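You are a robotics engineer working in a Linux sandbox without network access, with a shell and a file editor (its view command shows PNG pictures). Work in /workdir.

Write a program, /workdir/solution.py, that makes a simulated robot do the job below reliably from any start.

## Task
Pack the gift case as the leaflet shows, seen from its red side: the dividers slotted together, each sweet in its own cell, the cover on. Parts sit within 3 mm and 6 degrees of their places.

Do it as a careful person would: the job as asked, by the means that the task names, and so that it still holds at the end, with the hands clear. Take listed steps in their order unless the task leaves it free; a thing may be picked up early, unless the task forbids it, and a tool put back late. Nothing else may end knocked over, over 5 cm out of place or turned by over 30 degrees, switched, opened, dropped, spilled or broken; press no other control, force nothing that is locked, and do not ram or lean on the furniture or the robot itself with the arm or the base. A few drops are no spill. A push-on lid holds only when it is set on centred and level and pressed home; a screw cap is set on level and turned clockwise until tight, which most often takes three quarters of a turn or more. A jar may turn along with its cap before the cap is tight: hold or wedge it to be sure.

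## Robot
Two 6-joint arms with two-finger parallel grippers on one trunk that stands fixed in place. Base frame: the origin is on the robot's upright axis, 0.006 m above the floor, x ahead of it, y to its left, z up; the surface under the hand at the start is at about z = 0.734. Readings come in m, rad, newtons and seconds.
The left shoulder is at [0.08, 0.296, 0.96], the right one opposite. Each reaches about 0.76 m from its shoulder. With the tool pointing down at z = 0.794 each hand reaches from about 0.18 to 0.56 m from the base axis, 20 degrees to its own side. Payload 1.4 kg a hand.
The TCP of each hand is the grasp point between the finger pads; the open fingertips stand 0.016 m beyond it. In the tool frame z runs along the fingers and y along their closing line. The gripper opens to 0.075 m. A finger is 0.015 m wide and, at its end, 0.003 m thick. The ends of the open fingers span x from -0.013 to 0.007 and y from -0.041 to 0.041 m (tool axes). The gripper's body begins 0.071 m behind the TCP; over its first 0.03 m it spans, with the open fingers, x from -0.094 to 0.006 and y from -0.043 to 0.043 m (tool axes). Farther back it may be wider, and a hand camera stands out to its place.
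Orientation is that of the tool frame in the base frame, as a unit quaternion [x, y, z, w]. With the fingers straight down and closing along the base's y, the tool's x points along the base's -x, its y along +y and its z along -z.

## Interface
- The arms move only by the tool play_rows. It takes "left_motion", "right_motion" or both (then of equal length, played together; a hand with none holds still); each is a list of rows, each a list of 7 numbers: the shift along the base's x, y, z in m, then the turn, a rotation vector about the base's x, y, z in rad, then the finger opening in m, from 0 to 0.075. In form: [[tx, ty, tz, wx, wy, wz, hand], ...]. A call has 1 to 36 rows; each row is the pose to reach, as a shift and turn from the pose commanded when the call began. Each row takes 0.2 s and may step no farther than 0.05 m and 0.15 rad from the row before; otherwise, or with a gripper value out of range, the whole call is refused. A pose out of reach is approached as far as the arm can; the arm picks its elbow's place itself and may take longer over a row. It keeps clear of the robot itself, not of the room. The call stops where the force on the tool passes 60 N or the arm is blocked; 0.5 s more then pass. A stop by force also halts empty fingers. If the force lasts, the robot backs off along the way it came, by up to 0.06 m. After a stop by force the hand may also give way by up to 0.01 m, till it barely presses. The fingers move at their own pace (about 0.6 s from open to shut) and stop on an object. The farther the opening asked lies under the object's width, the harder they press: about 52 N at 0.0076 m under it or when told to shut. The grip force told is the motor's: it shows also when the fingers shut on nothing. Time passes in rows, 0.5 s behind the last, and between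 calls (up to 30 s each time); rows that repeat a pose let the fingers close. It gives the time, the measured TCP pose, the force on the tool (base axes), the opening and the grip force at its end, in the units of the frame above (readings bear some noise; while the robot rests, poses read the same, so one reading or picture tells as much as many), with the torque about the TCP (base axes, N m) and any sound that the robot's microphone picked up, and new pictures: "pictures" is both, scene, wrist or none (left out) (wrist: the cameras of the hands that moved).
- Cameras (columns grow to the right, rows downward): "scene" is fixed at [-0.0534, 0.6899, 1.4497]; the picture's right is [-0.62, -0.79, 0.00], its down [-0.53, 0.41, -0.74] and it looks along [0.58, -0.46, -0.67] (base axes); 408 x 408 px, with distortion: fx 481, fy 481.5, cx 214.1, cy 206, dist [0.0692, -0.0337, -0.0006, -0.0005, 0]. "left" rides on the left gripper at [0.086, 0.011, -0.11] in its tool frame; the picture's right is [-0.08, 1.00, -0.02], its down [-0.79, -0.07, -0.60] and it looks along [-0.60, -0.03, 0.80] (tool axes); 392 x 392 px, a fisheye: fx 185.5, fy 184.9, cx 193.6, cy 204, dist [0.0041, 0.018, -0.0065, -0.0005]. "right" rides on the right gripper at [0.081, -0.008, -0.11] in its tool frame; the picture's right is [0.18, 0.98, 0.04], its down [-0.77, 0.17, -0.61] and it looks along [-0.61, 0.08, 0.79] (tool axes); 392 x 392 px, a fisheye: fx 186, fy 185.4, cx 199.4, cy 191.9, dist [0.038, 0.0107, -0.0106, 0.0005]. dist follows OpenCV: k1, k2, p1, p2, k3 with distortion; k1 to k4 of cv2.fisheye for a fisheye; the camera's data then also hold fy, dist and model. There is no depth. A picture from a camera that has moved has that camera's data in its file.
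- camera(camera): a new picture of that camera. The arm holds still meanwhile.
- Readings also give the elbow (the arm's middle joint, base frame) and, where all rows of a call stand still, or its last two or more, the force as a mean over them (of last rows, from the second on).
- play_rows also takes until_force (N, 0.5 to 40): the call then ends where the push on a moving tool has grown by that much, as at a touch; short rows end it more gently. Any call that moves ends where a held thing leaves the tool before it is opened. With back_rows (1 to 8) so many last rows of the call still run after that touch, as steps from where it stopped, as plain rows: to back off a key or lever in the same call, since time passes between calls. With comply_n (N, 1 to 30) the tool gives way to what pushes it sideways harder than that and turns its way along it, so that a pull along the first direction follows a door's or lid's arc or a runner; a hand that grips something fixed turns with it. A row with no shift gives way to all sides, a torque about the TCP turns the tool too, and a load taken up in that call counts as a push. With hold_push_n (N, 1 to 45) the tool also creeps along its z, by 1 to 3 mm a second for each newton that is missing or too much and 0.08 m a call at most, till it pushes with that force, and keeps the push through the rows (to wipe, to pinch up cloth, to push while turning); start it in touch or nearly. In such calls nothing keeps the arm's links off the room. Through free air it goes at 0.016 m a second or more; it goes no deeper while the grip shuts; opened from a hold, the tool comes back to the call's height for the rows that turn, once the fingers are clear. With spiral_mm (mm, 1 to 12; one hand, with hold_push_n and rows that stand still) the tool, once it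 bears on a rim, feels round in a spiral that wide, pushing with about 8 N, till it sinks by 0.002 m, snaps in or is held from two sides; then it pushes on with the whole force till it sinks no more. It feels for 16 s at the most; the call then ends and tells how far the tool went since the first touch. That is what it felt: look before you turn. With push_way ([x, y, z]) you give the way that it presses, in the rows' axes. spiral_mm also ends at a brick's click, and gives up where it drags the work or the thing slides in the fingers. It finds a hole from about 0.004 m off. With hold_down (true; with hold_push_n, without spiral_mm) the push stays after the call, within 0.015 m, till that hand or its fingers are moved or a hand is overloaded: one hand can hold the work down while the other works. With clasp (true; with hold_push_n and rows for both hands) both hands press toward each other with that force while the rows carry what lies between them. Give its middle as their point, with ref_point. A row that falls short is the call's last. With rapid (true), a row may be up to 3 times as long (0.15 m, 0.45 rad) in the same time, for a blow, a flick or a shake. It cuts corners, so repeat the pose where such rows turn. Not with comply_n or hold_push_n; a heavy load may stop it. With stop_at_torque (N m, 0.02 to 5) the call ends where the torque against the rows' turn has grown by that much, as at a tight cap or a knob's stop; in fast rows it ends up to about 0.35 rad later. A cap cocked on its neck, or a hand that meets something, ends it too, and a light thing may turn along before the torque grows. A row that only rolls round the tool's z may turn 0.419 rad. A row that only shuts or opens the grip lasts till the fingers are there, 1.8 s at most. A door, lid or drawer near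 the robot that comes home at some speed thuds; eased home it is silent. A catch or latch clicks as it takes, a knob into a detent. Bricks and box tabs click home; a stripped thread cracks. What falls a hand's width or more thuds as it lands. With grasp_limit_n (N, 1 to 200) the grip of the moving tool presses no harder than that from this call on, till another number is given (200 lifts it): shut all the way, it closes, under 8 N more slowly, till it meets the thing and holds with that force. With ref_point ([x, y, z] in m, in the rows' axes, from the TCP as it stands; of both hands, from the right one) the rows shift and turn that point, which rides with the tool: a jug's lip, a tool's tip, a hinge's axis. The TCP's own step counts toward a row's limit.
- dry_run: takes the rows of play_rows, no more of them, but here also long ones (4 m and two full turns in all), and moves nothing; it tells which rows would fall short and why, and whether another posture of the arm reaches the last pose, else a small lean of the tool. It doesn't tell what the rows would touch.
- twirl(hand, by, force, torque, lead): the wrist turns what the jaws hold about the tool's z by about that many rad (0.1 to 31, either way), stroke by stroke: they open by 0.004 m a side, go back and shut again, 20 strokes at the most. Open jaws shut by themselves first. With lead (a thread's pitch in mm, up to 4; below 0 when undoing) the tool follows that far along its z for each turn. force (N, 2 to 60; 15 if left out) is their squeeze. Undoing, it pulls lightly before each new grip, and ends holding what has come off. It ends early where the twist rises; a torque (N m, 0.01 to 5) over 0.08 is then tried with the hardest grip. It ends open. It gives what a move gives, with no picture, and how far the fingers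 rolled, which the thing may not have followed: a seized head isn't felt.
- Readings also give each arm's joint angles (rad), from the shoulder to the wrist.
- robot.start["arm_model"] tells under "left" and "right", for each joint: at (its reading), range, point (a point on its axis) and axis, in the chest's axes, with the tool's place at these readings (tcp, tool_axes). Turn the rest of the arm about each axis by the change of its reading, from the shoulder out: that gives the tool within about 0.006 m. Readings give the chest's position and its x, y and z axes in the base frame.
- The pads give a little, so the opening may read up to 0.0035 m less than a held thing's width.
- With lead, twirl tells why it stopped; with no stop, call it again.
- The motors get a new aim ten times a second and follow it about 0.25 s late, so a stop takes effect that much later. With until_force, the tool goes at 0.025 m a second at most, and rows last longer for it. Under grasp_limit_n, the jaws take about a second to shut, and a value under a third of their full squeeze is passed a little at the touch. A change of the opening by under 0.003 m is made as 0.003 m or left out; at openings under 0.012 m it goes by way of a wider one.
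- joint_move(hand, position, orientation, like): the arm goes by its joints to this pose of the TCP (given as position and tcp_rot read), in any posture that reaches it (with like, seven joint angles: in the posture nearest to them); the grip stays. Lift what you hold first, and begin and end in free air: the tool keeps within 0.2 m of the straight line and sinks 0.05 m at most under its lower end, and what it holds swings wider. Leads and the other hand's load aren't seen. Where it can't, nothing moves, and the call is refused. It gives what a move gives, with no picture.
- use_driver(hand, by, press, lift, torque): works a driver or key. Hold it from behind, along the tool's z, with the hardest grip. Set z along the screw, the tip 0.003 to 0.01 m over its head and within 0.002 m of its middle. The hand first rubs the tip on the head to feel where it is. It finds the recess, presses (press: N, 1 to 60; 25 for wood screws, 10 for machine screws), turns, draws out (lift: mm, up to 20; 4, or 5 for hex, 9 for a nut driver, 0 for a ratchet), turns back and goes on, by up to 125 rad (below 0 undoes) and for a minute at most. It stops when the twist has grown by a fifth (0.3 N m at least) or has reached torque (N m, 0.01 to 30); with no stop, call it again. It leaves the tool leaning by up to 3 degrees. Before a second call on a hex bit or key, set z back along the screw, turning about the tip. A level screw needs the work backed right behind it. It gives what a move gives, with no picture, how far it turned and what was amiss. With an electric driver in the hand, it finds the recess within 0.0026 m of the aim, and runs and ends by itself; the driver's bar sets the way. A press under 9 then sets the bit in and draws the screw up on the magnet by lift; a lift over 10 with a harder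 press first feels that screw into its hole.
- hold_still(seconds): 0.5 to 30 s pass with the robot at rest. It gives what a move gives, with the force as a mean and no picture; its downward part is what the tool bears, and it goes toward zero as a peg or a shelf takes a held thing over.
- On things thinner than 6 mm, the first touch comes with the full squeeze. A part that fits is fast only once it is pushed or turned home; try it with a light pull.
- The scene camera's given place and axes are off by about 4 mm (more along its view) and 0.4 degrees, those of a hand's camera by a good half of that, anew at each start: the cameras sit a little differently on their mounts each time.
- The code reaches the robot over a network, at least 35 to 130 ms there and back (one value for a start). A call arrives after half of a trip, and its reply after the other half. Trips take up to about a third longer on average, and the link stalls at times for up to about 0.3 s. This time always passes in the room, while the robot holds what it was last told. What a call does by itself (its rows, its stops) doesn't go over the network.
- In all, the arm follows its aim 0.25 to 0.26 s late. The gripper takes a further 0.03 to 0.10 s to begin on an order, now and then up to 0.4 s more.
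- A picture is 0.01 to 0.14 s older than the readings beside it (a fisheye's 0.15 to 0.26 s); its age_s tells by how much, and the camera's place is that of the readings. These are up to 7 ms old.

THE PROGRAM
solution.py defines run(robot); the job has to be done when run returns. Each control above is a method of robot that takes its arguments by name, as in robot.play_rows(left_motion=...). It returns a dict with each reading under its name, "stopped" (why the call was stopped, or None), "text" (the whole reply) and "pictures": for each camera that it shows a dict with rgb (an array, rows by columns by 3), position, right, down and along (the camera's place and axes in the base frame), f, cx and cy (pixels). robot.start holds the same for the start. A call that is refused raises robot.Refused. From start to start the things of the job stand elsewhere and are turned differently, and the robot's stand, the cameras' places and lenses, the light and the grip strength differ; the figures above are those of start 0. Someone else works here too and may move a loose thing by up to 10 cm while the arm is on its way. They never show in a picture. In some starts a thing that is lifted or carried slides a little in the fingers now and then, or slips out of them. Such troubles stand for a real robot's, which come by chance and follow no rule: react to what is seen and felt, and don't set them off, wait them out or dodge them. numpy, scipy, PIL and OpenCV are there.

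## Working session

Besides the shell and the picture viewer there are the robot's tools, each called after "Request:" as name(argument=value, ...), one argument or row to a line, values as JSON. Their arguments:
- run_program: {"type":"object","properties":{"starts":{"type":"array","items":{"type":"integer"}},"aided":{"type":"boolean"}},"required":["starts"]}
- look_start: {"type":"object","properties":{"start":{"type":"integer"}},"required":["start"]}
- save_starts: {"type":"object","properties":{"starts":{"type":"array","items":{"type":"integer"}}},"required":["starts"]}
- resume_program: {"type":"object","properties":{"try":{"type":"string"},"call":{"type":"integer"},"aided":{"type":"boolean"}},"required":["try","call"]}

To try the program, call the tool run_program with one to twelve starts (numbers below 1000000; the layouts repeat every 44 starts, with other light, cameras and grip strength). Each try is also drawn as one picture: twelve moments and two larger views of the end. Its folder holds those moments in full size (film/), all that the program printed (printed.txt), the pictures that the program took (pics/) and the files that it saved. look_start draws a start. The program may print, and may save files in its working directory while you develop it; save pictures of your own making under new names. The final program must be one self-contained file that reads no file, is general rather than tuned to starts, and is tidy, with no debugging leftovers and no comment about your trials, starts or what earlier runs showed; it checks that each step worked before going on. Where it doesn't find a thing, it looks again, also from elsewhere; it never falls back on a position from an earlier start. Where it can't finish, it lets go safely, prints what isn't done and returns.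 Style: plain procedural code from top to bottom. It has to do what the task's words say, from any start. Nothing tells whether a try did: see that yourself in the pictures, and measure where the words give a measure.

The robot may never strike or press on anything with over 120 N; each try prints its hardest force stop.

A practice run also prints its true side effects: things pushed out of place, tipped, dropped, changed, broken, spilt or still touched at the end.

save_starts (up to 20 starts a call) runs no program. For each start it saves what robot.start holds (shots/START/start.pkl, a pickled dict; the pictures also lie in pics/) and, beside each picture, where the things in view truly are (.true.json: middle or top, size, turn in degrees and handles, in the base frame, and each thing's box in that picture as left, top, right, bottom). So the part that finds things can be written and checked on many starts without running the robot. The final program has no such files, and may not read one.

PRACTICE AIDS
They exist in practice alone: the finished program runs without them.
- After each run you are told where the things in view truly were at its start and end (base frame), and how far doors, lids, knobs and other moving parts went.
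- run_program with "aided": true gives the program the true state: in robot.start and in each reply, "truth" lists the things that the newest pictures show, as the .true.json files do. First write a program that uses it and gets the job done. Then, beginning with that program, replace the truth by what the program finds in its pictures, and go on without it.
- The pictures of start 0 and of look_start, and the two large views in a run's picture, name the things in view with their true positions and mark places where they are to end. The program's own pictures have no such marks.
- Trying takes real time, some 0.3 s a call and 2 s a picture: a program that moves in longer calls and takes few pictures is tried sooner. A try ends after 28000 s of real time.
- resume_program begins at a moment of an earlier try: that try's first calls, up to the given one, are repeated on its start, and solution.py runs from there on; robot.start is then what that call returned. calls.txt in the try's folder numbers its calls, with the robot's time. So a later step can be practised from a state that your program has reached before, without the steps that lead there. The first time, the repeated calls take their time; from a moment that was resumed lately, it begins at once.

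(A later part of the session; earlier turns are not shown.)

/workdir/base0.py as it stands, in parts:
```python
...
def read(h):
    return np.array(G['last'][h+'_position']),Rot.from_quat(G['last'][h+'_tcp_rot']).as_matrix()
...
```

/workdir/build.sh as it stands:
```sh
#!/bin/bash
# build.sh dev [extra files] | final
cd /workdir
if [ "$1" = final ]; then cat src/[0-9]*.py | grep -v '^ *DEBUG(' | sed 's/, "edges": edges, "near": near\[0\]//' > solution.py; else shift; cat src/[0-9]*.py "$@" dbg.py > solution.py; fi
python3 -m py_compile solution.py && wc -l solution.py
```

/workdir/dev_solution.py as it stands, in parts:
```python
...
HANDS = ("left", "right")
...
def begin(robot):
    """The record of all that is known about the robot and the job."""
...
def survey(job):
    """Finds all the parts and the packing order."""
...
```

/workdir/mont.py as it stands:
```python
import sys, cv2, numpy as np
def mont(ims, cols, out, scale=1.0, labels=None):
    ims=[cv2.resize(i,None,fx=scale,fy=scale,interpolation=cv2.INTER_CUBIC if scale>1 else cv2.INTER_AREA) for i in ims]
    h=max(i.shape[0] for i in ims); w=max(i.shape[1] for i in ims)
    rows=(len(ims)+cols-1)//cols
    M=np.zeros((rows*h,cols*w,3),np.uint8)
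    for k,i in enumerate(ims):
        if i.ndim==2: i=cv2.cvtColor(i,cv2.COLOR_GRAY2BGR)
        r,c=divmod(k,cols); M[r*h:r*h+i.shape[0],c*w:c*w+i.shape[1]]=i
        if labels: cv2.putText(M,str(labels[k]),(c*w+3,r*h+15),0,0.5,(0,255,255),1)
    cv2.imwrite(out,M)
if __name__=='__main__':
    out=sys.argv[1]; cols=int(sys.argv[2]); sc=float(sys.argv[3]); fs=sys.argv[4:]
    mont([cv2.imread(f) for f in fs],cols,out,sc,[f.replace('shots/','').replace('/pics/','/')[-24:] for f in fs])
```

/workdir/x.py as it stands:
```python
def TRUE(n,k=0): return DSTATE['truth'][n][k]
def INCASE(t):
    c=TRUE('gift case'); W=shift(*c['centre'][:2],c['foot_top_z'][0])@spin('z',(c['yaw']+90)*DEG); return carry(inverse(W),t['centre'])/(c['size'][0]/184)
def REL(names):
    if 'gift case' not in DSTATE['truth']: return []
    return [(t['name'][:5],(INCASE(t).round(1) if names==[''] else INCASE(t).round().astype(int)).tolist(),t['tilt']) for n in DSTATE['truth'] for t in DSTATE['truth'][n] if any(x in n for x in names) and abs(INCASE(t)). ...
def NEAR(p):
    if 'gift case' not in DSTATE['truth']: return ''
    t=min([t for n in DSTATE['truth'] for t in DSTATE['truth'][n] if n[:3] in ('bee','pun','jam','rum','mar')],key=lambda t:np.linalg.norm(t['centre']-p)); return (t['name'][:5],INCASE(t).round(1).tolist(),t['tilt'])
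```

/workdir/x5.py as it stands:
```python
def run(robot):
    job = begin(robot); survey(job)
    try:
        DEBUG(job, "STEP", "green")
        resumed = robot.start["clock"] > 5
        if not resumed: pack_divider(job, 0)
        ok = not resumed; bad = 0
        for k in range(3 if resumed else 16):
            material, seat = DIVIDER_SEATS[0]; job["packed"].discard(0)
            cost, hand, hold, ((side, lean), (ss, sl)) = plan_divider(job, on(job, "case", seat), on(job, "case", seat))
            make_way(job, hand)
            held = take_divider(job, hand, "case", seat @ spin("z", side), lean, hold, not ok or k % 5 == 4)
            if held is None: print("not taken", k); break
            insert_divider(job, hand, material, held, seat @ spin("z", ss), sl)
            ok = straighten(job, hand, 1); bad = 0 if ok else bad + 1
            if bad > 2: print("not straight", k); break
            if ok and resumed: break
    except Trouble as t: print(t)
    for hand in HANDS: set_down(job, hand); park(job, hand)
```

```bash
cd /workdir && grep -n "def begin" -A32 src/40_estimate.py; sed -n 140,156p runs/069_start458/calls.txt
```

```text
21:def begin(robot):
22-    """The record of all that is known about the robot and the job."""
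23-    start, job = robot.start, {"robot": robot}
24-    for hand in HANDS:
25-        links, tool = arm_links(start, hand), read_pose(start, hand)
26-        job[hand] = {"links": links, "aim": tool, "synced": True, "joints": joints_for(links, tool)[0],
27-                     "opening": 0.075, "width": start[hand + "_grip_width"], "holding": False, "load": [],
28-                     "mount": inverse(tool) @ camera_pose(start["pictures"][hand])}
29-    job["state"] = np.r_[np.zeros(36), 1, TABLE_HEIGHT, np.zeros(18)]
30-    job["doubt"] = block_diag(*(arm_doubt(job[hand]["links"]) for hand in HANDS), 0.05 ** 2, 0.01 ** 2, np.zeros((18, 18)))
31-    return job
32-
33-
34-def read_pose(reply, hand):
35-    return pose(Rotation.from_quat(reply[hand + "_tcp_rot"]).as_matrix(), reply[hand + "_position"])
36-
37-
38-def note_readings(job, reply):
39-    """Takes in new readings; the farther an arm has moved, the less is known of its play and flex."""
40-    for hand in HANDS:
41-        arm, k = job[hand], SLOT[hand] + 12 + np.arange(6)
42-        joints = joints_for(arm["links"], read_pose(reply, hand))[0]
43-        moved = joints - arm["joints"]
44-        arm.update(joints=joints, width=reply[hand + "_grip_width"], squeeze=reply[hand + "_gripper_force"])
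45-        kept = np.exp(-np.linalg.norm(moved) / 1.6 - np.abs(moved) / (0.3 * DEG) * (BACKLASH > 0))
46-        play = np.clip(job["state"][k] - moved, np.minimum(-BACKLASH, kept * job["state"][k]), np.maximum(BACKLASH, kept * job["state"][k]))
47-        job["state"][k] = np.where(BACKLASH > 0, play, kept * job["state"][k])
48-        job["doubt"][k] *= kept[:, None]
49-        job["doubt"][:, k] *= kept
50-        job["doubt"][k, k] += (1 - kept ** 2) * SLACK ** 2
51-
52-
53-def suppose(job, thing, place, spread, tilt=0.0):
140 366.2 s play_rows
141 367.2 s play_rows
142 368.3 s play_rows
143 370.9 s play_rows
144 372.9 s play_rows
145 374.7 s play_rows
146 381.5 s play_rows
147 383.4 s play_rows
148 386.0 s play_rows
149 390.9 s play_rows
150 395.5 s play_rows
151 402.6 s play_rows
152 402.7 s camera
153 405.3 s play_rows
154 405.4 s camera
155 409.3 s play_rows
156 409.4 s camera
```

```bash
cd /workdir && python3 - <<'E'
s=open('x5.py').read()
s=s.replace("""    job = begin(robot); survey(job)
""","""    resumed = robot.start["clock"] > 5
    if resumed:
        print(list(robot.start))
        r = robot.play_rows(left_motion=[[0,0,0,0,0,0,0.075]]*5, right_motion=[[0,0,0,0,0,0,0.075]]*5)
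        robot.start = {**robot.start, **r}
        robot.start["pictures"] = {c: robot.camera(camera=c)["pictures"][c] for c in ("left", "right")}
    job = begin(robot)
    if resumed:
        for h in HANDS: job[h]["synced"] = False
    survey(job)
""")
open('x5.py','w').write(s)
E
./build.sh dev x.py x5.py
```

```text
2051 solution.py
```

Request:
resume_program(
  try="069_start458",
  call=151,
  aided=true,
)

```text
start 458: the program ran to its end; ended at 801 s after 163 calls; force stops 0; side effects: none; picture: runs/071_start458/film.png
truly, at the start (base frame, m): green divider middle [0.43, -0.235, 0.745], turned -114.0 degrees; gold divider middle [0.481, -0.258, 0.745], turned -114.0 degrees; green divider middle [0.456, -0.246, 0.745], turned -114.0 degrees; gold divider middle [0.507, -0.269, 0.745], turned -114.0 degrees; beehive sweet middle [0.616, 0.28, 0.749], turned 79.0 degrees; punch cake middle [0.599, 0.144, 0.747], turned 120.0 degrees; jam biscuit middle [0.62, 0.234, 0.745], turned 127.0 degrees; rum ball middle [0.503, 0.319, 0.748], turned 11.0 degrees; marzipan dome middle [0.552, 0.187, 0.748], turned 53.0 degrees; punch cake middle [0.508, 0.228, 0.747], turned 63.0 degrees; jam biscuit middle [0.483, 0.155, 0.745], turned -121.0 degrees; rum ball middle [0.553, 0.291, 0.748], turned -125.0 degrees; beehive sweet middle [0.549, 0.246, 0.749], turned 157.0 degrees; clear cover middle [0.695, -0.411, 0.752], turned 76.0 degrees; divider rack middle [0.468, -0.252, 0.736], turned -114.0 degrees
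truly, at the end (base frame, m): green divider middle [0.623, -0.023, 0.744], turned 86.0 degrees; gold divider middle [0.481, -0.258, 0.745], turned -114.0 degrees; green divider middle [0.455, -0.246, 0.745], turned -114.0 degrees; gold divider middle [0.507, -0.269, 0.745], turned -114.0 degrees; beehive sweet middle [0.616, 0.28, 0.749], turned 79.0 degrees; punch cake middle [0.599, 0.144, 0.747], turned 120.0 degrees; jam biscuit middle [0.62, 0.234, 0.745], turned 127.0 degrees; rum ball middle [0.503, 0.319, 0.748], turned 11.0 degrees; marzipan dome middle [0.552, 0.187, 0.748], turned 53.0 degrees; punch cake middle [0.508, 0.228, 0.747], turned 63.0 degrees; jam biscuit middle [0.483, 0.155, 0.745], turned -121.0 degrees; rum ball middle [0.553, 0.291, 0.748], turned -125.0 degrees; beehive sweet middle [0.549, 0.246, 0.749], turned 157.0 degrees; clear cover middle [0.695, -0.411, 0.752], turned 76.0 degrees; divider rack middle [0.468, -0.252, 0.736], turned -114.0 degrees
['stopped', 'text', 'clock', 'left_position', 'left_tcp_rot', 'left_ft_force', 'left_ft_torque', 'left_grip_width', 'left_gripper_force', 'left_joint angles', 'left_elbow', 'right_position', 'right_tcp_rot', 'right_ft_force', 'right_ft_torque', 'right_grip_width', 'right_gripper_force', 'right_joint angles', 'right_elbow', "right joints allow a turn about the tool's z of", 'chest position', 'chest axes', 'truth', 'pictures', 'arm_model']
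```

```bash
cd /workdir && grep -n -v "  fit" runs/071_start458/dbg.txt | sed -n '/STEP/,$p' | cut -c1-220 | head -150
```

```text
41:[35] STEP green
42:[35] plan right 27.74 [  55.28    0.     24.67   -0.   -160.01   -0.  ] [180.   8. 180.   8.]
43:[36]   mv r travel<reach_for [615.7 -78.  821.3] lag [-0.8  0.2 -0.4] [  1  -9  19 -10   3  -8] F [-4.6, -0.7, 0.9] w 0.0399 0 
45:[38]   mv r glide<reach_for [617.4 -79.  785.5] lag [0.2 1.  3.5] [ 4 -5 -5  8  8  1] F [-1.6, -0.3, 0.9] w 0.0399 0 
47:[40]   mv r glide<reach_for [618.9 -79.1 765.4] lag [0.7 0.2 3.4] [  2  -1 -14  14   7   0] F [-1.3, 0.3, -0.3] w 0.0399 0.2 
48:[41]   mv r steer<reach_for [619.6 -78.6 764.7] lag [1.8 1.2 5.5] [  1  -4 -12   7  -1  -1] F [1.7, 1.0, 0.2] w 0.0399 0.1 
49:[42]   mv r steer<reach_for [619.4 -78.6 764.7] lag [2.7 2.  7.7] [  1 -17  12 -13  -6  -2] F [0.9, -0.4, 1.9] w 0.0399 0.1 
50:[43]   mv r steer<reach_for [619.4 -78.6 764.6] lag [3.4 3.1 9.6] [  2 -25  23 -24  -9   2] F [-1.0, -0.2, 2.7] w 0.0399 0.1 
51:[44]   mv r steer<reach_for [619.3 -78.6 764.2] lag [ 4.3  4.1 11.2] [  2 -10 -13  -1 -14   2] F [-0.1, 0.0, 1.5] w 0.0399 0 
52:[45]   mv r steer<reach_for [619.2 -78.7 764.4] lag [ 5.1  4.6 13.2] [  1 -21   4 -15 -20   5] F [2.7, -0.1, 2.9] w 0.0399 0.1 
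53:[45] press [('green', [21, 0, 23], 10)]
54:[46]   mv r grip<seize [617.2 -79.5 762.5] lag [ 3.3  3.2 11.3] [ -1 -14  -6   0 -19   0] F [-0.5, 1.4, 1.2] w 0.0024 60 
55:[47]   mv r glide<press_down [619.9 -78.5 762. ] lag [ 0.3  0.8 10.9] [  0 -19  -2  17  -5  -3] F [-1.3, 0.2, 2.0] w 0.0024 59.7 
56:[48]   mv r slacken<press_down [619.9 -78.7 762.4] lag [0.1 0.3 5.3] [ -1 -10   0   7  -4  -2] F [-1.0, 0.4, 0.6] w 0.0024 60.4 
57:[49]   mv r grip<press_down [622.7 -78.3 763.6] lag [2.9 0.6 6.5] [-2 -9  0 -6 -9 -5] F [0.7, 1.2, -0.5] w 0.0163 0.1 
58:[50]   mv r steer<press_down [620.4 -79.  763.3] lag [3.2 0.7 5.4] [ -3  -8   3 -12 -12  -3] F [-1.8, -0.4, 1.4] w 0.0163 0.1 
59:[51]   mv r steer<press_down [619.8 -79.8 763.9] lag [3.2 0.5 4.9] [ -3   0 -13   0 -11   0] F [-1.4, -0.1, 0.5] w 0.0163 0 
60:[51] pressed [('green', [22, 0, 23], 2)]
61:[52]   mv r grip<seize [619.6 -80.3 762.7] lag [2.7 0.7 3.7] [ -2   4 -18   4  -7  -2] F [1.3, -0.4, 2.2] w 0.0024 60.5 
63:[54]   mv r glide<take_divider [616.4 -80.5 768.2] lag [-1.4 -0.5 -6. ] [  0   3  17 -14   0   6] F [0.5, 0.2, 0.3] w 0.0024 59.6 
64:[55]   mv r glide<take_divider [616.2 -80.4 814.6] lag [-1.7 -0.6 -7.5] [ 0  7 13 -9  0 -2] F [-0.6, -0.5, -0.8] w 0.0024 60.4 
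65:[56]   mv r travel<insert_divider [618.7 -79.9 823.1] lag [ 1.4 -0.3  1. ] [ -1  27 -59  32   1  -1] F [-0.2, -1.0, 0.3] w 0.0024 60.1 
66:[57]   mv r glide<insert_divider [618.  -80.  802.4] lag [ 0.3 -0.1  3.9] [ 1 -6 -4  8  4 -1] F [-0.9, -0.7, 0.8] w 0.0024 60.5 
69:[58] try
70:[59]   mv r work_in<enter_grooves [614.  -78.2 781.7] lag [-2.5  0.7 -4.1] [ 4  7 -4 11  9  5] F [-1.0, -0.2, -0.2] w 0.0024 59.9 
71:[59]   off [-5.    0.    0.   22.64 34.64] [0 0 0 0 0] 0 [-5.94 -3.39 -3.03 18.52 28.32]
72:[60]   mv r work_in<enter_grooves [619.3 -80.2 787.4] lag [-0.4  0.5  0.2] [  1   7 -16  15   1  -2] F [5.0, 0.4, -0.7] w 0.0024 59.9 
73:[60]   off [-5.    0.    0.   22.64 34.64] [0 0 0 0 0] 0.1925 [-4.73  2.52  2.96 23.99 35.65]
74:[61]   mv r work_in<enter_grooves [616.  -80.8 781.6] lag [-1.4 -0.5 -4.6] [ 0  3  9 -6  3  1] F [2.1, -0.1, -0.6] w 0.0024 60 
75:[61] now [-5.    0.    0.   22.64 34.64] [0 0 0 0 0] 0.02798 [-3.76 -0.95 -0.39 18.28 29.56]
76:[62]   mv r steer<enter_grooves [618.2 -80.3 785. ] lag [-0.2 -0.5  1.4] [-1 -5  4  1 -1  1] F [-0.4, -0.8, 0.5] w 0.0024 59.8 
77:[63]   mv r steer<enter_grooves [617.5 -80.5 781. ] lag [-0.2 -0.7  2.6] [ -2 -15  22 -11  -2   1] F [-1.5, -0.8, -0.1] w 0.0024 60.6 
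78:[64]   mv r steer<enter_grooves [618.6 -79.9 780.7] lag [ 1.2 -0.2  4.5] [ -2 -15  17 -12  -5   3] F [7.6, 0.3, -0.6] w 0.0024 59.8 
79:[65]   mv r steer<enter_grooves [615.7 -80.7 773.5] lag [-0.3 -1.4 -0.8] [-2  2 -3  5 -1 -2] F [7.9, 0.9, -2.2] w 0.0024 60.4 
80:[65] now [-3.63 -1.34 -1.67 10.3  19.87]
81:[66]   mv r work_in<enter_grooves [616.  -89.2 778. ] lag [-0.5  1.4  3.4] [  0 -10  11  -6 -12  -1] F [-8.7, -1.2, 1.5] w 0.0024 60 
82:[66] now [ 0.    0.    0.   14.94 24.64] [0.  1.8 0.6 0.  0. ] 0.02798 [ 5.08 -0.21  1.07 15.05 23.09]
83:[67]   mv r work_in<enter_grooves [618.6 -93.  777.3] lag [ 4.3  2.4 10.2] [ -1  -9 -14   1 -12  -4] F [1.0, 0.3, 2.2] w 0.0024 60.3 
84:[67]   off [ 0.5   0.    0.   14.94 16.64] [0.  0.  1.8 0.  0. ] 0.02798 [10.04  2.78  4.46 15.57 13.65]
85:[68]   mv r work_in<enter_grooves [617.8 -92.  777.2] lag [ 7.5  0.4 11.6] [ -5 -18   2 -20 -11   4] F [5.4, 1.1, 2.4] w 0.0024 60.2 
86:[68]   off [ 0.5   0.    0.   14.94 16.64] [0.  0.  1.8 0.  0. ] -0.1891 [ 9.11  1.89  3.84 15.46 13.71]
87:[69]   mv r work_in<enter_grooves [617.3 -91.8 777.2] lag [ 9.8 -0.7 12.3] [ -6 -10 -18 -12  -4  -1] F [2.6, 0.0, 1.8] w 0.0024 60.1 
88:[69]   off [ 0.5   0.    0.   14.94 16.64] [0.  0.  1.8 0.  0. ] -0.3608 [ 8.99  1.48  2.24 15.51 13.37]
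89:[70]   mv r work_in<enter_grooves [617.1 -91.7 777. ] lag [11.1 -0.8 12.9] [ -6 -17  -6 -26  -5   2] F [-1.1, -0.5, 1.9] w 0.0024 60.7 
90:[70] now [ 0.5   0.    0.   14.94 16.64] [0.  0.  1.8 0.  0. ] -0.4725 [ 8.93  1.26  2.08 15.33 13.29]
91:[70] result True [('green', [28, -11, 37], 8)]
92:[71]   mv r work_in<push_home [616.4 -90.7 776.7] lag [14.3 -4.1 18.6] [-13 -27  -6 -25  -3  -2] F [0.7, -0.1, 3.5] w 0.0024 59.7 
93:[71] now [ 0.    0.    0.   12.93 12.93] [0. 0. 0. 0. 0.] -0.4725 [ 8.15  0.5   0.59 15.07 12.3 ]
94:[72]   mv r work_in<push_home [616.2 -90.6 776.6] lag [13.9 -3.6 18.7] [-13 -31   3 -31  -6  -3] F [1.6, -1.0, 3.5] w 0.0024 60.3 
95:[72] now [ 0.    0.    0.   12.93 12.93] [0. 0. 0. 0. 0.] -0.4725 [ 8.03  0.43  0.38 14.97 12.26]
96:[73]   mv r work_in<push_home [615.9 -88.9 776.8] lag [13.7 -2.3 18.7] [-10 -23 -15 -18  -4   1] F [-0.9, 0.2, 1.9] w 0.0024 60.1 
97:[73] now [ 0.    0.    0.   12.93 12.93] [0.5 1.  1.  0.  0. ] -0.4725 [ 6.41 -0.23 -0.22 15.16 12.35]
98:[74]   mv r work_in<push_home [615.5 -88.2 776.7] lag [13.2 -1.2 18.8] [ -9 -23 -15 -17  -6   2] F [-1.9, -1.4, 2.3] w 0.0024 59.8 
99:[74] now [ 0.    0.    0.   12.93 12.93] [0.5 1.  1.  0.  0. ] -0.4725 [ 5.74 -0.65 -0.64 15.04 12.22]
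100:[75]   mv r work_in<push_home [613.6 -87.2 776.2] lag [11.3 -0.1 18.4] [ -8 -26  -7 -19 -12  -1] F [-1.4, -0.7, 4.4] w 0.0024 60.2 
101:[75]   off [ 0.    0.    0.   12.93 12.93] [1. 2. 2. 0. 0.] -0.4725 [ 4.8  -2.64 -3.45 14.45 12.12]
102:[76]   mv r work_in<push_home [613.8 -87.1 776.5] lag [ 8.8  0.3 17.5] [ -6 -27   0 -14 -14  -3] F [1.1, -1.5, 3.9] w 0.0024 60.6 
103:[76]   off [ 0.    0.    0.   12.93 12.93] [1. 2. 2. 0. 0.] -0.2899 [ 4.64 -2.49 -3.1  14.73 12.61]
104:[77]   mv r work_in<push_home [614.1 -86.8 776.8] lag [ 6.4  1.3 16.8] [ -4 -28   2  -8 -15  -4] F [1.1, -0.2, 4.1] w 0.0024 60 
105:[77]   off [ 0.    0.    0.   12.93 12.93] [1. 2. 2. 0. 0.] -0.1222 [ 4.27 -2.29 -2.64 15.08 13.08]
106:[78]   mv r work_in<push_home [614.4 -86.7 776.8] lag [ 4.6  1.8 16.1] [ -4 -21 -10   7 -19  -1] F [-0.5, -0.1, 3.7] w 0.0024 59.9 
107:[78]   off [ 0.    0.    0.   12.93 12.93] [1. 2. 2. 0. 0.] 0.02568 [ 4.23 -2.08 -1.72 15.04 13.04]
108:[79]   mv r work_in<push_home [614.9 -86.6 776.6] lag [ 3.1  2.8 15.2] [ -2 -18 -14  13 -21   0] F [1.0, 0.8, 4.1] w 0.0024 60 
109:[79] now [ 0.    0.    0.   12.93 12.93] [1. 2. 2. 0. 0.] 0.1396 [ 4.09 -1.7  -0.84 14.87 12.96]
110:[80]   mv r slacken<insert_divider [614.9 -86.4 776.9] lag [2.  0.  7.3] [ -3  -6 -12  10  -7  -3] F [1.1, 0.1, 1.9] w 0.0024 60.1 
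111:[81]   mv r grip<let_go [613.5 -86.6 773.4] lag [ 0.7 -0.5  3.9] [-3 -9  6 -3 -8 -4] F [-0.1, 0.2, -0.3] w 0.0133 0.2 
112:[82]   mv r glide<rise [612.2 -86.9 820. ] lag [-1.3  0.  -3.5] [ 1  3  6 -2  0  1] F [7.4, 0.9, -0.4] w 0.0133 0.2 
113:[83]   mv r travel<look_at [588.6 -18.3 818. ] lag [ 0.  -1.9 -0.2] [-4 -4  8 -3 -4  2] F [-0.7, -0.7, -0.9] w 0.0133 0.2 
115:[84] ends [12.39  0.    3.41] [('green', [16, -6, 18], 90)]
116:[84] plan right 26.19 [  55.26    0.     24.66   -0.   -160.01   -0.  ] [180.   7. 180.   7.]
117:[85]   mv r travel<reach_for [614.1 -76.7 824.3] lag [0.1 1.2 2.1] [  3 -10  11  -8   3  -5] F [1.3, 0.7, 0.1] w 0.0452 0 
119:[87]   mv r glide<reach_for [613.6 -79.8 786.6] lag [-0.8  1.4  4.6] [  4 -24  30 -12   4  -2] F [-0.3, -0.2, 0.5] w 0.0452 0 
121:[89]   mv r glide<reach_for [613.8 -81.2 766. ] lag [-0.6 -0.4  3.9] [  1 -16  14   1   6  -3] F [-0.5, 0.0, -0.1] w 0.0452 0.1 
122:[90]   mv r steer<reach_for [614.9 -80.6 764.4] lag [0.2 0.1 5.6] [  1 -18  14  -1   3  -3] F [-1.4, 0.0, 0.4] w 0.0452 0 
123:[91]   mv r steer<reach_for [614.9 -80.9 764.2] lag [0.7 0.1 7.3] [  0 -23  19  -5  -1  -6] F [-3.0, -1.8, 3.9] w 0.0452 0.1 
124:[92]   mv r steer<reach_for [615.2 -80.8 764.2] lag [1.4 0.4 9.1] [ -1 -27  23  -8  -5  -2] F [1.2, 0.6, 1.1] w 0.0452 0.5 
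125:[93]   mv r steer<reach_for [615.1 -80.8 764. ] lag [ 1.9  0.9 10.6] [ -1 -26  17  -5  -8  -1] F [-1.1, -0.8, 2.0] w 0.0452 0.2 
126:[94]   mv r steer<reach_for [615.2 -80.8 764.2] lag [ 2.6  1.  12.3] [ -2 -30  21  -8 -10   3] F [1.6, -0.2, 3.4] w 0.0452 0.2 
127:[95]   mv r grip<tuck_end [614.  -80.7 762.3] lag [ 1.3  1.6 10.7] [ -2 -19   3   6 -15   1] F [-2.1, -0.6, 2.2] w 0.0177 60 
128:[96]   mv r work_in<tuck_end [616.3 -80.  764.3] lag [0.5 1.3 2.3] [ 0 -5  5 -5 -8  0] F [-0.6, 0.7, 1.2] w 0.0177 59.9 
129:[96] now [0 0 0 0 0] [0 0 0 0 0] 0 [-1.37  0.55  0.36  2.1   3.5 ]
130:[97]   mv r work_in<tuck_end [615.9 -80.4 764.3] lag [0.3 0.2 2. ] [-1 -7  9 -5 -3 -1] F [-0.5, 0.3, -0.3] w 0.0177 60.1 
131:[97] now [0 0 0 0 0] [0.  2.3 2.3 0.  0. ] 0 [-0.93  0.18 -0.09  2.16  3.2 ]
132:[98]   mv r grip<let_go [616.  -80.5 764.6] lag [0.4 0.3 2.3] [ 0 -1 -6  5 -2 -1] F [-0.1, 0.0, 0.6] w 0.0197 0.1 
133:[99]   mv r glide<rise [615.7 -80.7 811.1] lag [-0.7  0.3 -2.7] [  0  17 -24  13  -4   1] F [-1.1, -0.1, -0.4] w 0.0197 0.1 
134:[100]   mv r travel<look_at [598.  -14.1 799.5] lag [-1.6 -2.6 -4.3] [ -5  -9  33 -16  -8   6] F [1.2, 1.6, -1.4] w 0.0197 0.1 
136:[101] ends [3.17 0.   9.04] [('green', [25, -6, 18], 90)]
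137:[101] plan left 51.6 [-58.88   0.    22.7    0.   145.01   0.  ] [180.  17. 180.  17.]
138:[102]   mv r travel<park [ 252.7 -450.7  999.1] lag [ 2.  -1.5 -1.1] [ 0  5 -2 -8  0 -2] F [1.3, -0.2, -0.6] w 0.0197 0.1 
139:[103]   mv l travel<reach_for [525.4 334.9 927.8] lag [-0.   2.7  2.8] [ -4   2 -14  12   6   3] F [4.7, 0.4, 0.9] w 0.0449 0 
140:[104]   mv l travel<reach_for [617.6  38.5 819.8] lag [0.8 2.  0.6] [-3 -1  0  0  1  5] F [0.0, -0.7, 0.8] w 0.0449 0.1 
142:[106]   mv l glide<reach_for [616.5  35.1 780.8] lag [0.9 2.4 1.9] [-4 -9 11 -6  1  3] F [6.5, -3.5, -0.8] w 0.0449 0 
144:[108]   mv l glide<reach_for [616.1  35.3 762.8] lag [0.4 2.6 3.7] [ -4 -18  23 -10   1   0] F [-0.5, 0.0, 0.1] w 0.0449 0 
145:[109]   mv l steer<reach_for [616.8  32.7 761.1] lag [1.6 1.9 5. ] [ -4 -12   6   0   0   2] F [-1.7, 0.1, 0.4] w 0.0449 0.1 
146:[110]   mv l steer<reach_for [616.8  32.6 760.9] lag [2.5 1.6 6.4] [-4 -9 -4  6 -2  1] F [-0.6, 0.7, 1.0] w 0.0449 0 
147:[111]   mv l steer<reach_for [616.6  32.3 760.9] lag [3.3 1.1 7.8] [ -4 -11  -5   5  -1   2] F [0.5, 0.1, 2.4] w 0.0449 0.2 
148:[112]   mv l steer<reach_for [616.5  32.3 760.7] lag [3.8 0.5 9. ] [ -4 -19  11 -11  -3   2] F [0.3, -0.1, 3.9] w 0.0449 0.1 
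149:[113]   mv l steer<reach_for [616.4  32.3 760.7] lag [ 4.4 -0.1 10.3] [ -4 -20   8 -10  -4   2] F [-1.6, 1.7, 1.5] w 0.0449 0 
150:[114]   mv l grip<tuck_end [614.6  31.8 755.8] lag [ 2.8 -0.3  5.3] [-1 -7 -3 -2  0  1] F [-0.3, 0.6, 0.6] w 0.0077 0 
151:[115]   mv l work_in<tuck_end [622.5  28.6 761.2] lag [ 0.2 -1.3  2.2] [ 2 -6  6 -5  1  1] F [-0.9, 0.4, -0.6] w 0.0077 0.2 
152:[115] now [0 0 0 0 0] [0 0 0 0 0] 0 [-3.78  0.42  1.16  2.11  2.16]
153:[116]   mv l work_in<tuck_end [625.8  32.5 758.6] lag [ 2.3  0.3 -0.4] [  0  -3  11 -20   8   3] F [0.1, -0.2, -0.1] w 0.0077 0.2 
154:[116]   off [0 0 0 0 0] [0.  2.3 2.3 0.  0. ] 0 [ 0.54 -2.46 -3.29 -0.35 -0.74]
155:[117]   mv l grip<let_go [626.4  32.4 762.2] lag [2.9 0.1 3.2] [ 0 -2 -4 -4  7 -1] F [-0.9, 0.5, -0.8] w 0.0197 0 
156:[118]   mv l glide<rise [624.9  33.3 807.5] lag [-1.8  0.5 -4.6] [-1  1 13 -5 -3 -2] F [-0.9, 0.4, -0.9] w 0.0197 0.1 
157:[119]   mv l travel<park [504.6 365.6 937.6] lag [ 2.5 -0.6 -2.1] [ 2 10 -7 -3 -1 -8] F [4.3, 1.3, 0.8] w 0.0197 0 
158:[120]   mv l travel<park [253.4 449.2 999. ] lag [ 3.  -0.3 -0.6] [ 4  3 -2 -7 -7 -1] F [1.2, 0.5, 0.7] w 0.0197 0 
159:[121]   mv r travel<look_at [583.3 -25.4 837.9] lag [ 0.6 -1.9  4.1] [-4 -4 -8 11 -2 -2] F [-0.3, 0.2, 0.3] w 0.0197 0 
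161:[122] ends [28.75  0.   40.71] [('green', [-1, -1, 18], 92)]
162:[122] plan right 25.94 [  55.21    0.     24.64   -0.   -160.01   -0.  ] [180.   7. 180.   7.]
163:[123]   mv r travel<reach_for [594.4 -77.4 818.7] lag [-2.4  0.6 -3.2] [  3  -4  18 -10   4  -6] F [-7.0, -0.6, -0.8] w 0.0447 0.1 
165:[125]   mv r glide<reach_for [597.8 -78.7 785.3] lag [-0.2  1.4  3.3] [ 3 -6 -2  5  4 -4] F [-0.7, -0.6, 0.5] w 0.0447 0 
167:[127]   mv r glide<reach_for [598.5 -78.1 769.3] lag [0.4 2.1 7.4] [  3 -13  -2   8   0  -2] F [-2.1, -0.8, -0.3] w 0.0449 0.3 
168:[128]   mv r steer<reach_for [598.5 -76.2 767.3] lag [ 1.1  5.2 11.3] [  5 -20   5  -3 -15  -3] F [-0.9, 0.9, 2.2] w 0.0449 0.1 
169:[129]   mv r steer<reach_for [596.  -76.9 764.6] lag [-1.   8.1 12.6] [  8 -23   7   2 -24   0] F [-0.7, 0.7, 2.0] w 0.0449 0.2 
170:[130]   mv r steer<reach_for [595.4 -77.7 761.9] lag [-3.   9.8 12.1] [ 10 -23  10   5 -31   3] F [-2.0, 1.2, 2.4] w 0.0449 0.7 
171:[131]   mv r steer<reach_for [596.7 -77.5 762.2] lag [-3.5 11.2 12.3] [ 11 -28  23  -7 -39   5] F [-1.3, 1.6, 3.8] w 0.0449 0.5 
172:[132]   mv r steer<reach_for [597.  -78.2 761.9] lag [-4.2 12.9 12.1] [ 14 -27  22  -6 -40   8] F [-3.5, 2.5, 2.9] w 0.0449 0.6 
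173:[133]   mv r grip<tuck_end [596.5 -79.7 761.1] lag [-4.3 10.5 11.4] [  9 -25  20   0 -40   5] F [-2.0, 0.5, 2.3] w 0.0058 0.1 
174:[134]   mv r work_in<tuck_end [612.2 -78.7 763.4] lag [-4.5  3.4  1.8] [  5 -24  44 -13  -9  -2] F [-1.2, 0.0, 0.1] w 0.0056 0.9 
175:[134]   off [0 0 0 0 0] [0 0 0 0 0] 0 [-2.73 -4.31 -5.56  1.43  1.93]
176:[135]   mv r work_in<tuck_end [615.6 -78.6 762.7] lag [-5.3  4.4 -1.1] [  7  -8  23  -1 -11   1] F [0.8, 0.0, -0.3] w 0.0056 0 
177:[135] now [0 0 0 0 0] [0 0 0 0 0] 0.296 [-3.3  -0.96 -0.92  0.67  1.82]
178:[136]   mv r work_in<tuck_end [618.1 -81.5 764.6] lag [-2.5  1.   0.5] [  2 -10  19  -2  -2  -2] F [-2.6, -1.3, 0.1] w 0.0056 0.4 
179:[136]   off [0 0 0 0 0] [0.  2.3 2.3 0.  0. ] 0.296 [-0.53  1.96  2.44  2.61  3.27]
180:[137]   mv r grip<let_go [619.1 -81.8 763.8] lag [-1.3  0.8 -0.3] [  1   6 -12  12  -2  -1] F [2.1, 0.5, 0.0] w 0.0196 0.1 
181:[138]   mv r glide<rise [618.  -82.3 813. ] lag [-1.5  1.3 -1.4] [  2 -11  28 -14  -2   1] F [-4.1, -0.7, 0.7] w 0.0196 0 
182:[139]   mv r travel<look_at [595.1 -16.8 812.2] lag [ 1.2 -1.7  1.2] [ -6   6 -16  12  -8   2] F [7.4, 3.8, -0.8] w 0.0196 0.1 
184:[140] ends [ 4.14 10.74  0.56] [('green', [30, -2, 17], 178)]
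185:[140] plan left 51.67 [-58.92   0.    22.71   0.   145.01   0.  ] [180.  17. 180.  17.]
186:[141]   mv r travel<park [ 252.6 -449.9  999.7] lag [ 1.9 -0.9 -0.6] [ 0  3 -2 -6 -3 -3] F [1.2, 0.0, 0.7] w 0.0196 0.1 
187:[142]   mv l travel<reach_for [541.2 336.9 934.4] lag [0.1 1.2 2.7] [ -1   6 -21  17   5   3] F [-5.7, -0.7, -1.6] w 0.0447 0.1 
188:[143]   mv l travel<reach_for [629.   36.6 820.7] lag [2.2 1.7 2.3] [ -3   6 -20   8   3   4] F [-2.5, 0.7, 0.0] w 0.0447 0.1 
190:[145]   mv l glide<reach_for [629.8  33.3 786.2] lag [3.4 0.8 7.6] [ -2  -1 -24  14   4   2] F [0.1, 0.4, -0.3] w 0.0447 0.1 
192:[147]   mv l glide<reach_for [628.   33.5 762. ] lag [1.2 0.6 3.3] [ -1   4 -21  17   3  -1] F [-0.2, -0.1, 0.4] w 0.0447 0 
193:[148]   mv l steer<reach_for [628.3  33.3 760.2] lag [2.6 0.8 4.2] [ -1   2 -19  11   5   1] F [1.2, 0.9, 2.5] w 0.0447 0.1 
194:[149]   mv l steer<reach_for [628.1  33.2 760.2] lag [3.6 1.  5.4] [ -2   0 -19  10   6  -5] F [-1.9, 0.9, 1.5] w 0.0447 0.1 
195:[150]   mv l steer<reach_for [627.9  32.7 760.3] lag [4.7 1.  6.7] [-3 -7 -6 -3  4 -6] F [2.0, -0.4, 1.4] w 0.0447 0 
196:[151]   mv l steer<reach_for [627.8  32.5 760.1] lag [5.4 0.6 7.7] [ -4 -12   1 -11   1  -6] F [-0.9, 1.4, 0.4] w 0.0447 0.1 
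197:[152]   mv l steer<reach_for [627.8  32.5 760. ] lag [6.2 0.3 8.6] [-4 -8 -9 -6  1 -4] F [-1.9, 0.4, 0.7] w 0.0447 0.1 
198:[153]   mv l grip<tuck_end [627.3  32.7 758.4] lag [ 5.4 -0.3  7. ] [ -3  -9  -1 -12  -1  -6] F [-1.4, 0.9, 0.5] w 0.0077 1.5 
199:[154]   mv l work_in<tuck_end [626.3  33.1 758.3] lag [ 4.3  0.  -0.4] [ -4  15 -25  -2  -4  -1] F [2.2, -0.1, 0.1] w 0.0077 1 
200:[154]   off [0 0 0 0 0] [0 0 0 0 0] 0 [-0.09 -4.3  -4.36 -0.52  0.49]
201:[155]   mv l work_in<tuck_end [622.3  34.7 759.6] lag [3.9 1.3 3.2] [ -4  -5   2 -11   1  -2] F [1.0, 0.3, -0.6] w 0.0075 0.4 
202:[155] now [0 0 0 0 0] [0 0 0 0 0] 0.2596 [1.2  0.08 0.08 0.73 1.15]
203:[156]   mv l work_in<tuck_end [622.7  32.8 757.7] lag [4.7 0.1 1.2] [ -2   1   0 -19   5   0] F [2.0, -0.8, -0.7] w 0.0075 0.4 
204:[156] now [0 0 0 0 0] [0.  2.3 2.3 0.  0. ] 0.2596 [-0.68 -0.62 -0.43 -1.18 -0.48]
205:[157]   mv l grip<let_go [621.3  33.3 757. ] lag [3.3 0.6 0.6] [ -2  -1   4 -16   3   0] F [2.9, -0.9, -0.2] w 0.0206 0.1 
206:[158]   mv l glide<rise [619.7  34.1 802.1] lag [-1.2  1.6 -5. ] [-1  4  7 -2  2 -1] F [1.8, 0.1, -0.4] w 0.0206 0.1 
207:[159]   mv l travel<park [500.1 362.4 934.7] lag [ 1.1 -0.7 -2.2] [ -2   5   1  -5 -10  -3] F [5.5, 1.0, 0.8] w 0.0206 0 
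```

```bash
cd /workdir && ls runs/071_start458/pics | grep png | tr '\n' ' '; cat crop.py; grep -n "fit held\|fit case" runs/071_start458/dbg.txt | sed -n 1,40p | cut -c1-150
```

```text
189_left.png 190_right.png 196_left.png 198_left.png 200_right.png 202_right.png 204_right.png 206_left.png 210_left.png 212_left.png 214_left.png 219_right.png 221_right.png 223_right.png 225_right.png 228_right.png 230_right.png 244_right.png 250_right.png 278_right.png 280_right.png 282_right.png 296_right.png 301_left.png 303_left.png 319_right.png 321_right.png 323_right.png 338_right.png 342_left.png 344_left.png 361_right.png import sys,glob,cv2
from mont import mont
d=glob.glob('runs/'+sys.argv[1]+'*')[0]; cols=int(sys.argv[2]); sc=float(sys.argv[3])
fs=[glob.glob(f'{d}/pics/{int(k):03d}_*.png')[0] for k in sys.argv[4:]]
mont([cv2.imread(f)[10:290,46:346] for f in fs],cols,'v/a.png',sc,[f.split('/')[-1] for f in fs])
11:[18]   fit case 0.72 283 [ 29.43  -4.52 -27.72   0.77  -1.19   2.89]
12:[18]   fit case 0.72 276 [-1.99  0.09  1.74  0.1  -0.13 -0.06]
15:[21]   fit case 0.75 411 [ 1.71  1.57  5.6   0.76 -0.41  0.86]
17:[23]   fit case 0.85 509 [-0.38 -1.05 -0.57 -0.06 -0.16  0.28]
19:[25]   fit case 0.66 465 [ 1.1  -0.31  0.59  0.13 -0.4   0.08]
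23:[29]   fit case 0.8 376 [-3.65  2.64 -1.48  0.01  1.01  2.23]
24:[29]   fit case 0.79 375 [0.05 0.11 0.03 0.03 0.02 0.03]
26:[31]   fit case 0.92 477 [ 0.72 -0.31 -1.4   0.09 -0.52 -0.05]
28:[33]   fit case 0.86 512 [ 0.23  1.13  0.84  0.03  0.1  -0.24]
44:[37]   fit case 0.79 383 [-0.24  0.09  0.57  0.15  0.01  0.22]
46:[39]   fit case 0.83 378 [ 0.44  0.99  0.1   0.1  -0.11  0.08]
62:[53]   fit case 0.85 325 [-0.96 -0.58  0.44  0.22 -0.   -0.1 ]
67:[58]   fit held 0.81 198 [-3.07  0.43  0.15 -0.27  0.02 -0.31]
68:[58]   fit case 0.87 383 [-1.19 -1.51  0.13  0.09 -0.02  0.12]
114:[84]   fit case 0.83 384 [-1.86 -0.16  0.65  0.04 -0.06  0.09]
118:[86]   fit case 0.78 383 [-1.66 -0.97 -0.24 -0.09 -0.09  0.01]
120:[88]   fit case 0.81 377 [ 0.77  0.48  0.56  0.1  -0.19  0.12]
135:[101]   fit case 0.73 406 [ 0.36  0.08  0.82  0.01 -0.05  0.2 ]
141:[105]   fit case 0.69 456 [ 0.71 -1.38 -1.44  0.16 -0.23 -0.04]
143:[107]   fit case 0.67 402 [-1.01 -0.48 -1.1  -0.03  0.06 -0.03]
160:[122]   fit case 0.81 377 [-0.24 -0.92  0.26 -0.11 -0.04  0.16]
164:[124]   fit case 0.87 457 [ 0.43  0.01  0.35  0.   -0.03  0.06]
166:[126]   fit case 0.89 401 [-0.23  0.05 -0.22  0.02  0.05  0.11]
183:[140]   fit case 0.78 387 [-0.6   0.8   0.94  0.07 -0.1  -0.2 ]
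189:[144]   fit case 0.7 458 [-3.57 -2.62 -1.75  0.11  0.15 -0.15]
191:[146]   fit case 0.6 391 [ 0.7   0.47 -0.08 -0.11  0.24  0.05]
210:[162]   fit case 0.82 426 [-0.37  0.57  0.24 -0.03  0.06  0.31]
```

```bash
cd /workdir && python3 crop.py 071 3 1.6 214 221 223 225 228 230 244 250 278
```

```text
(no output)
```

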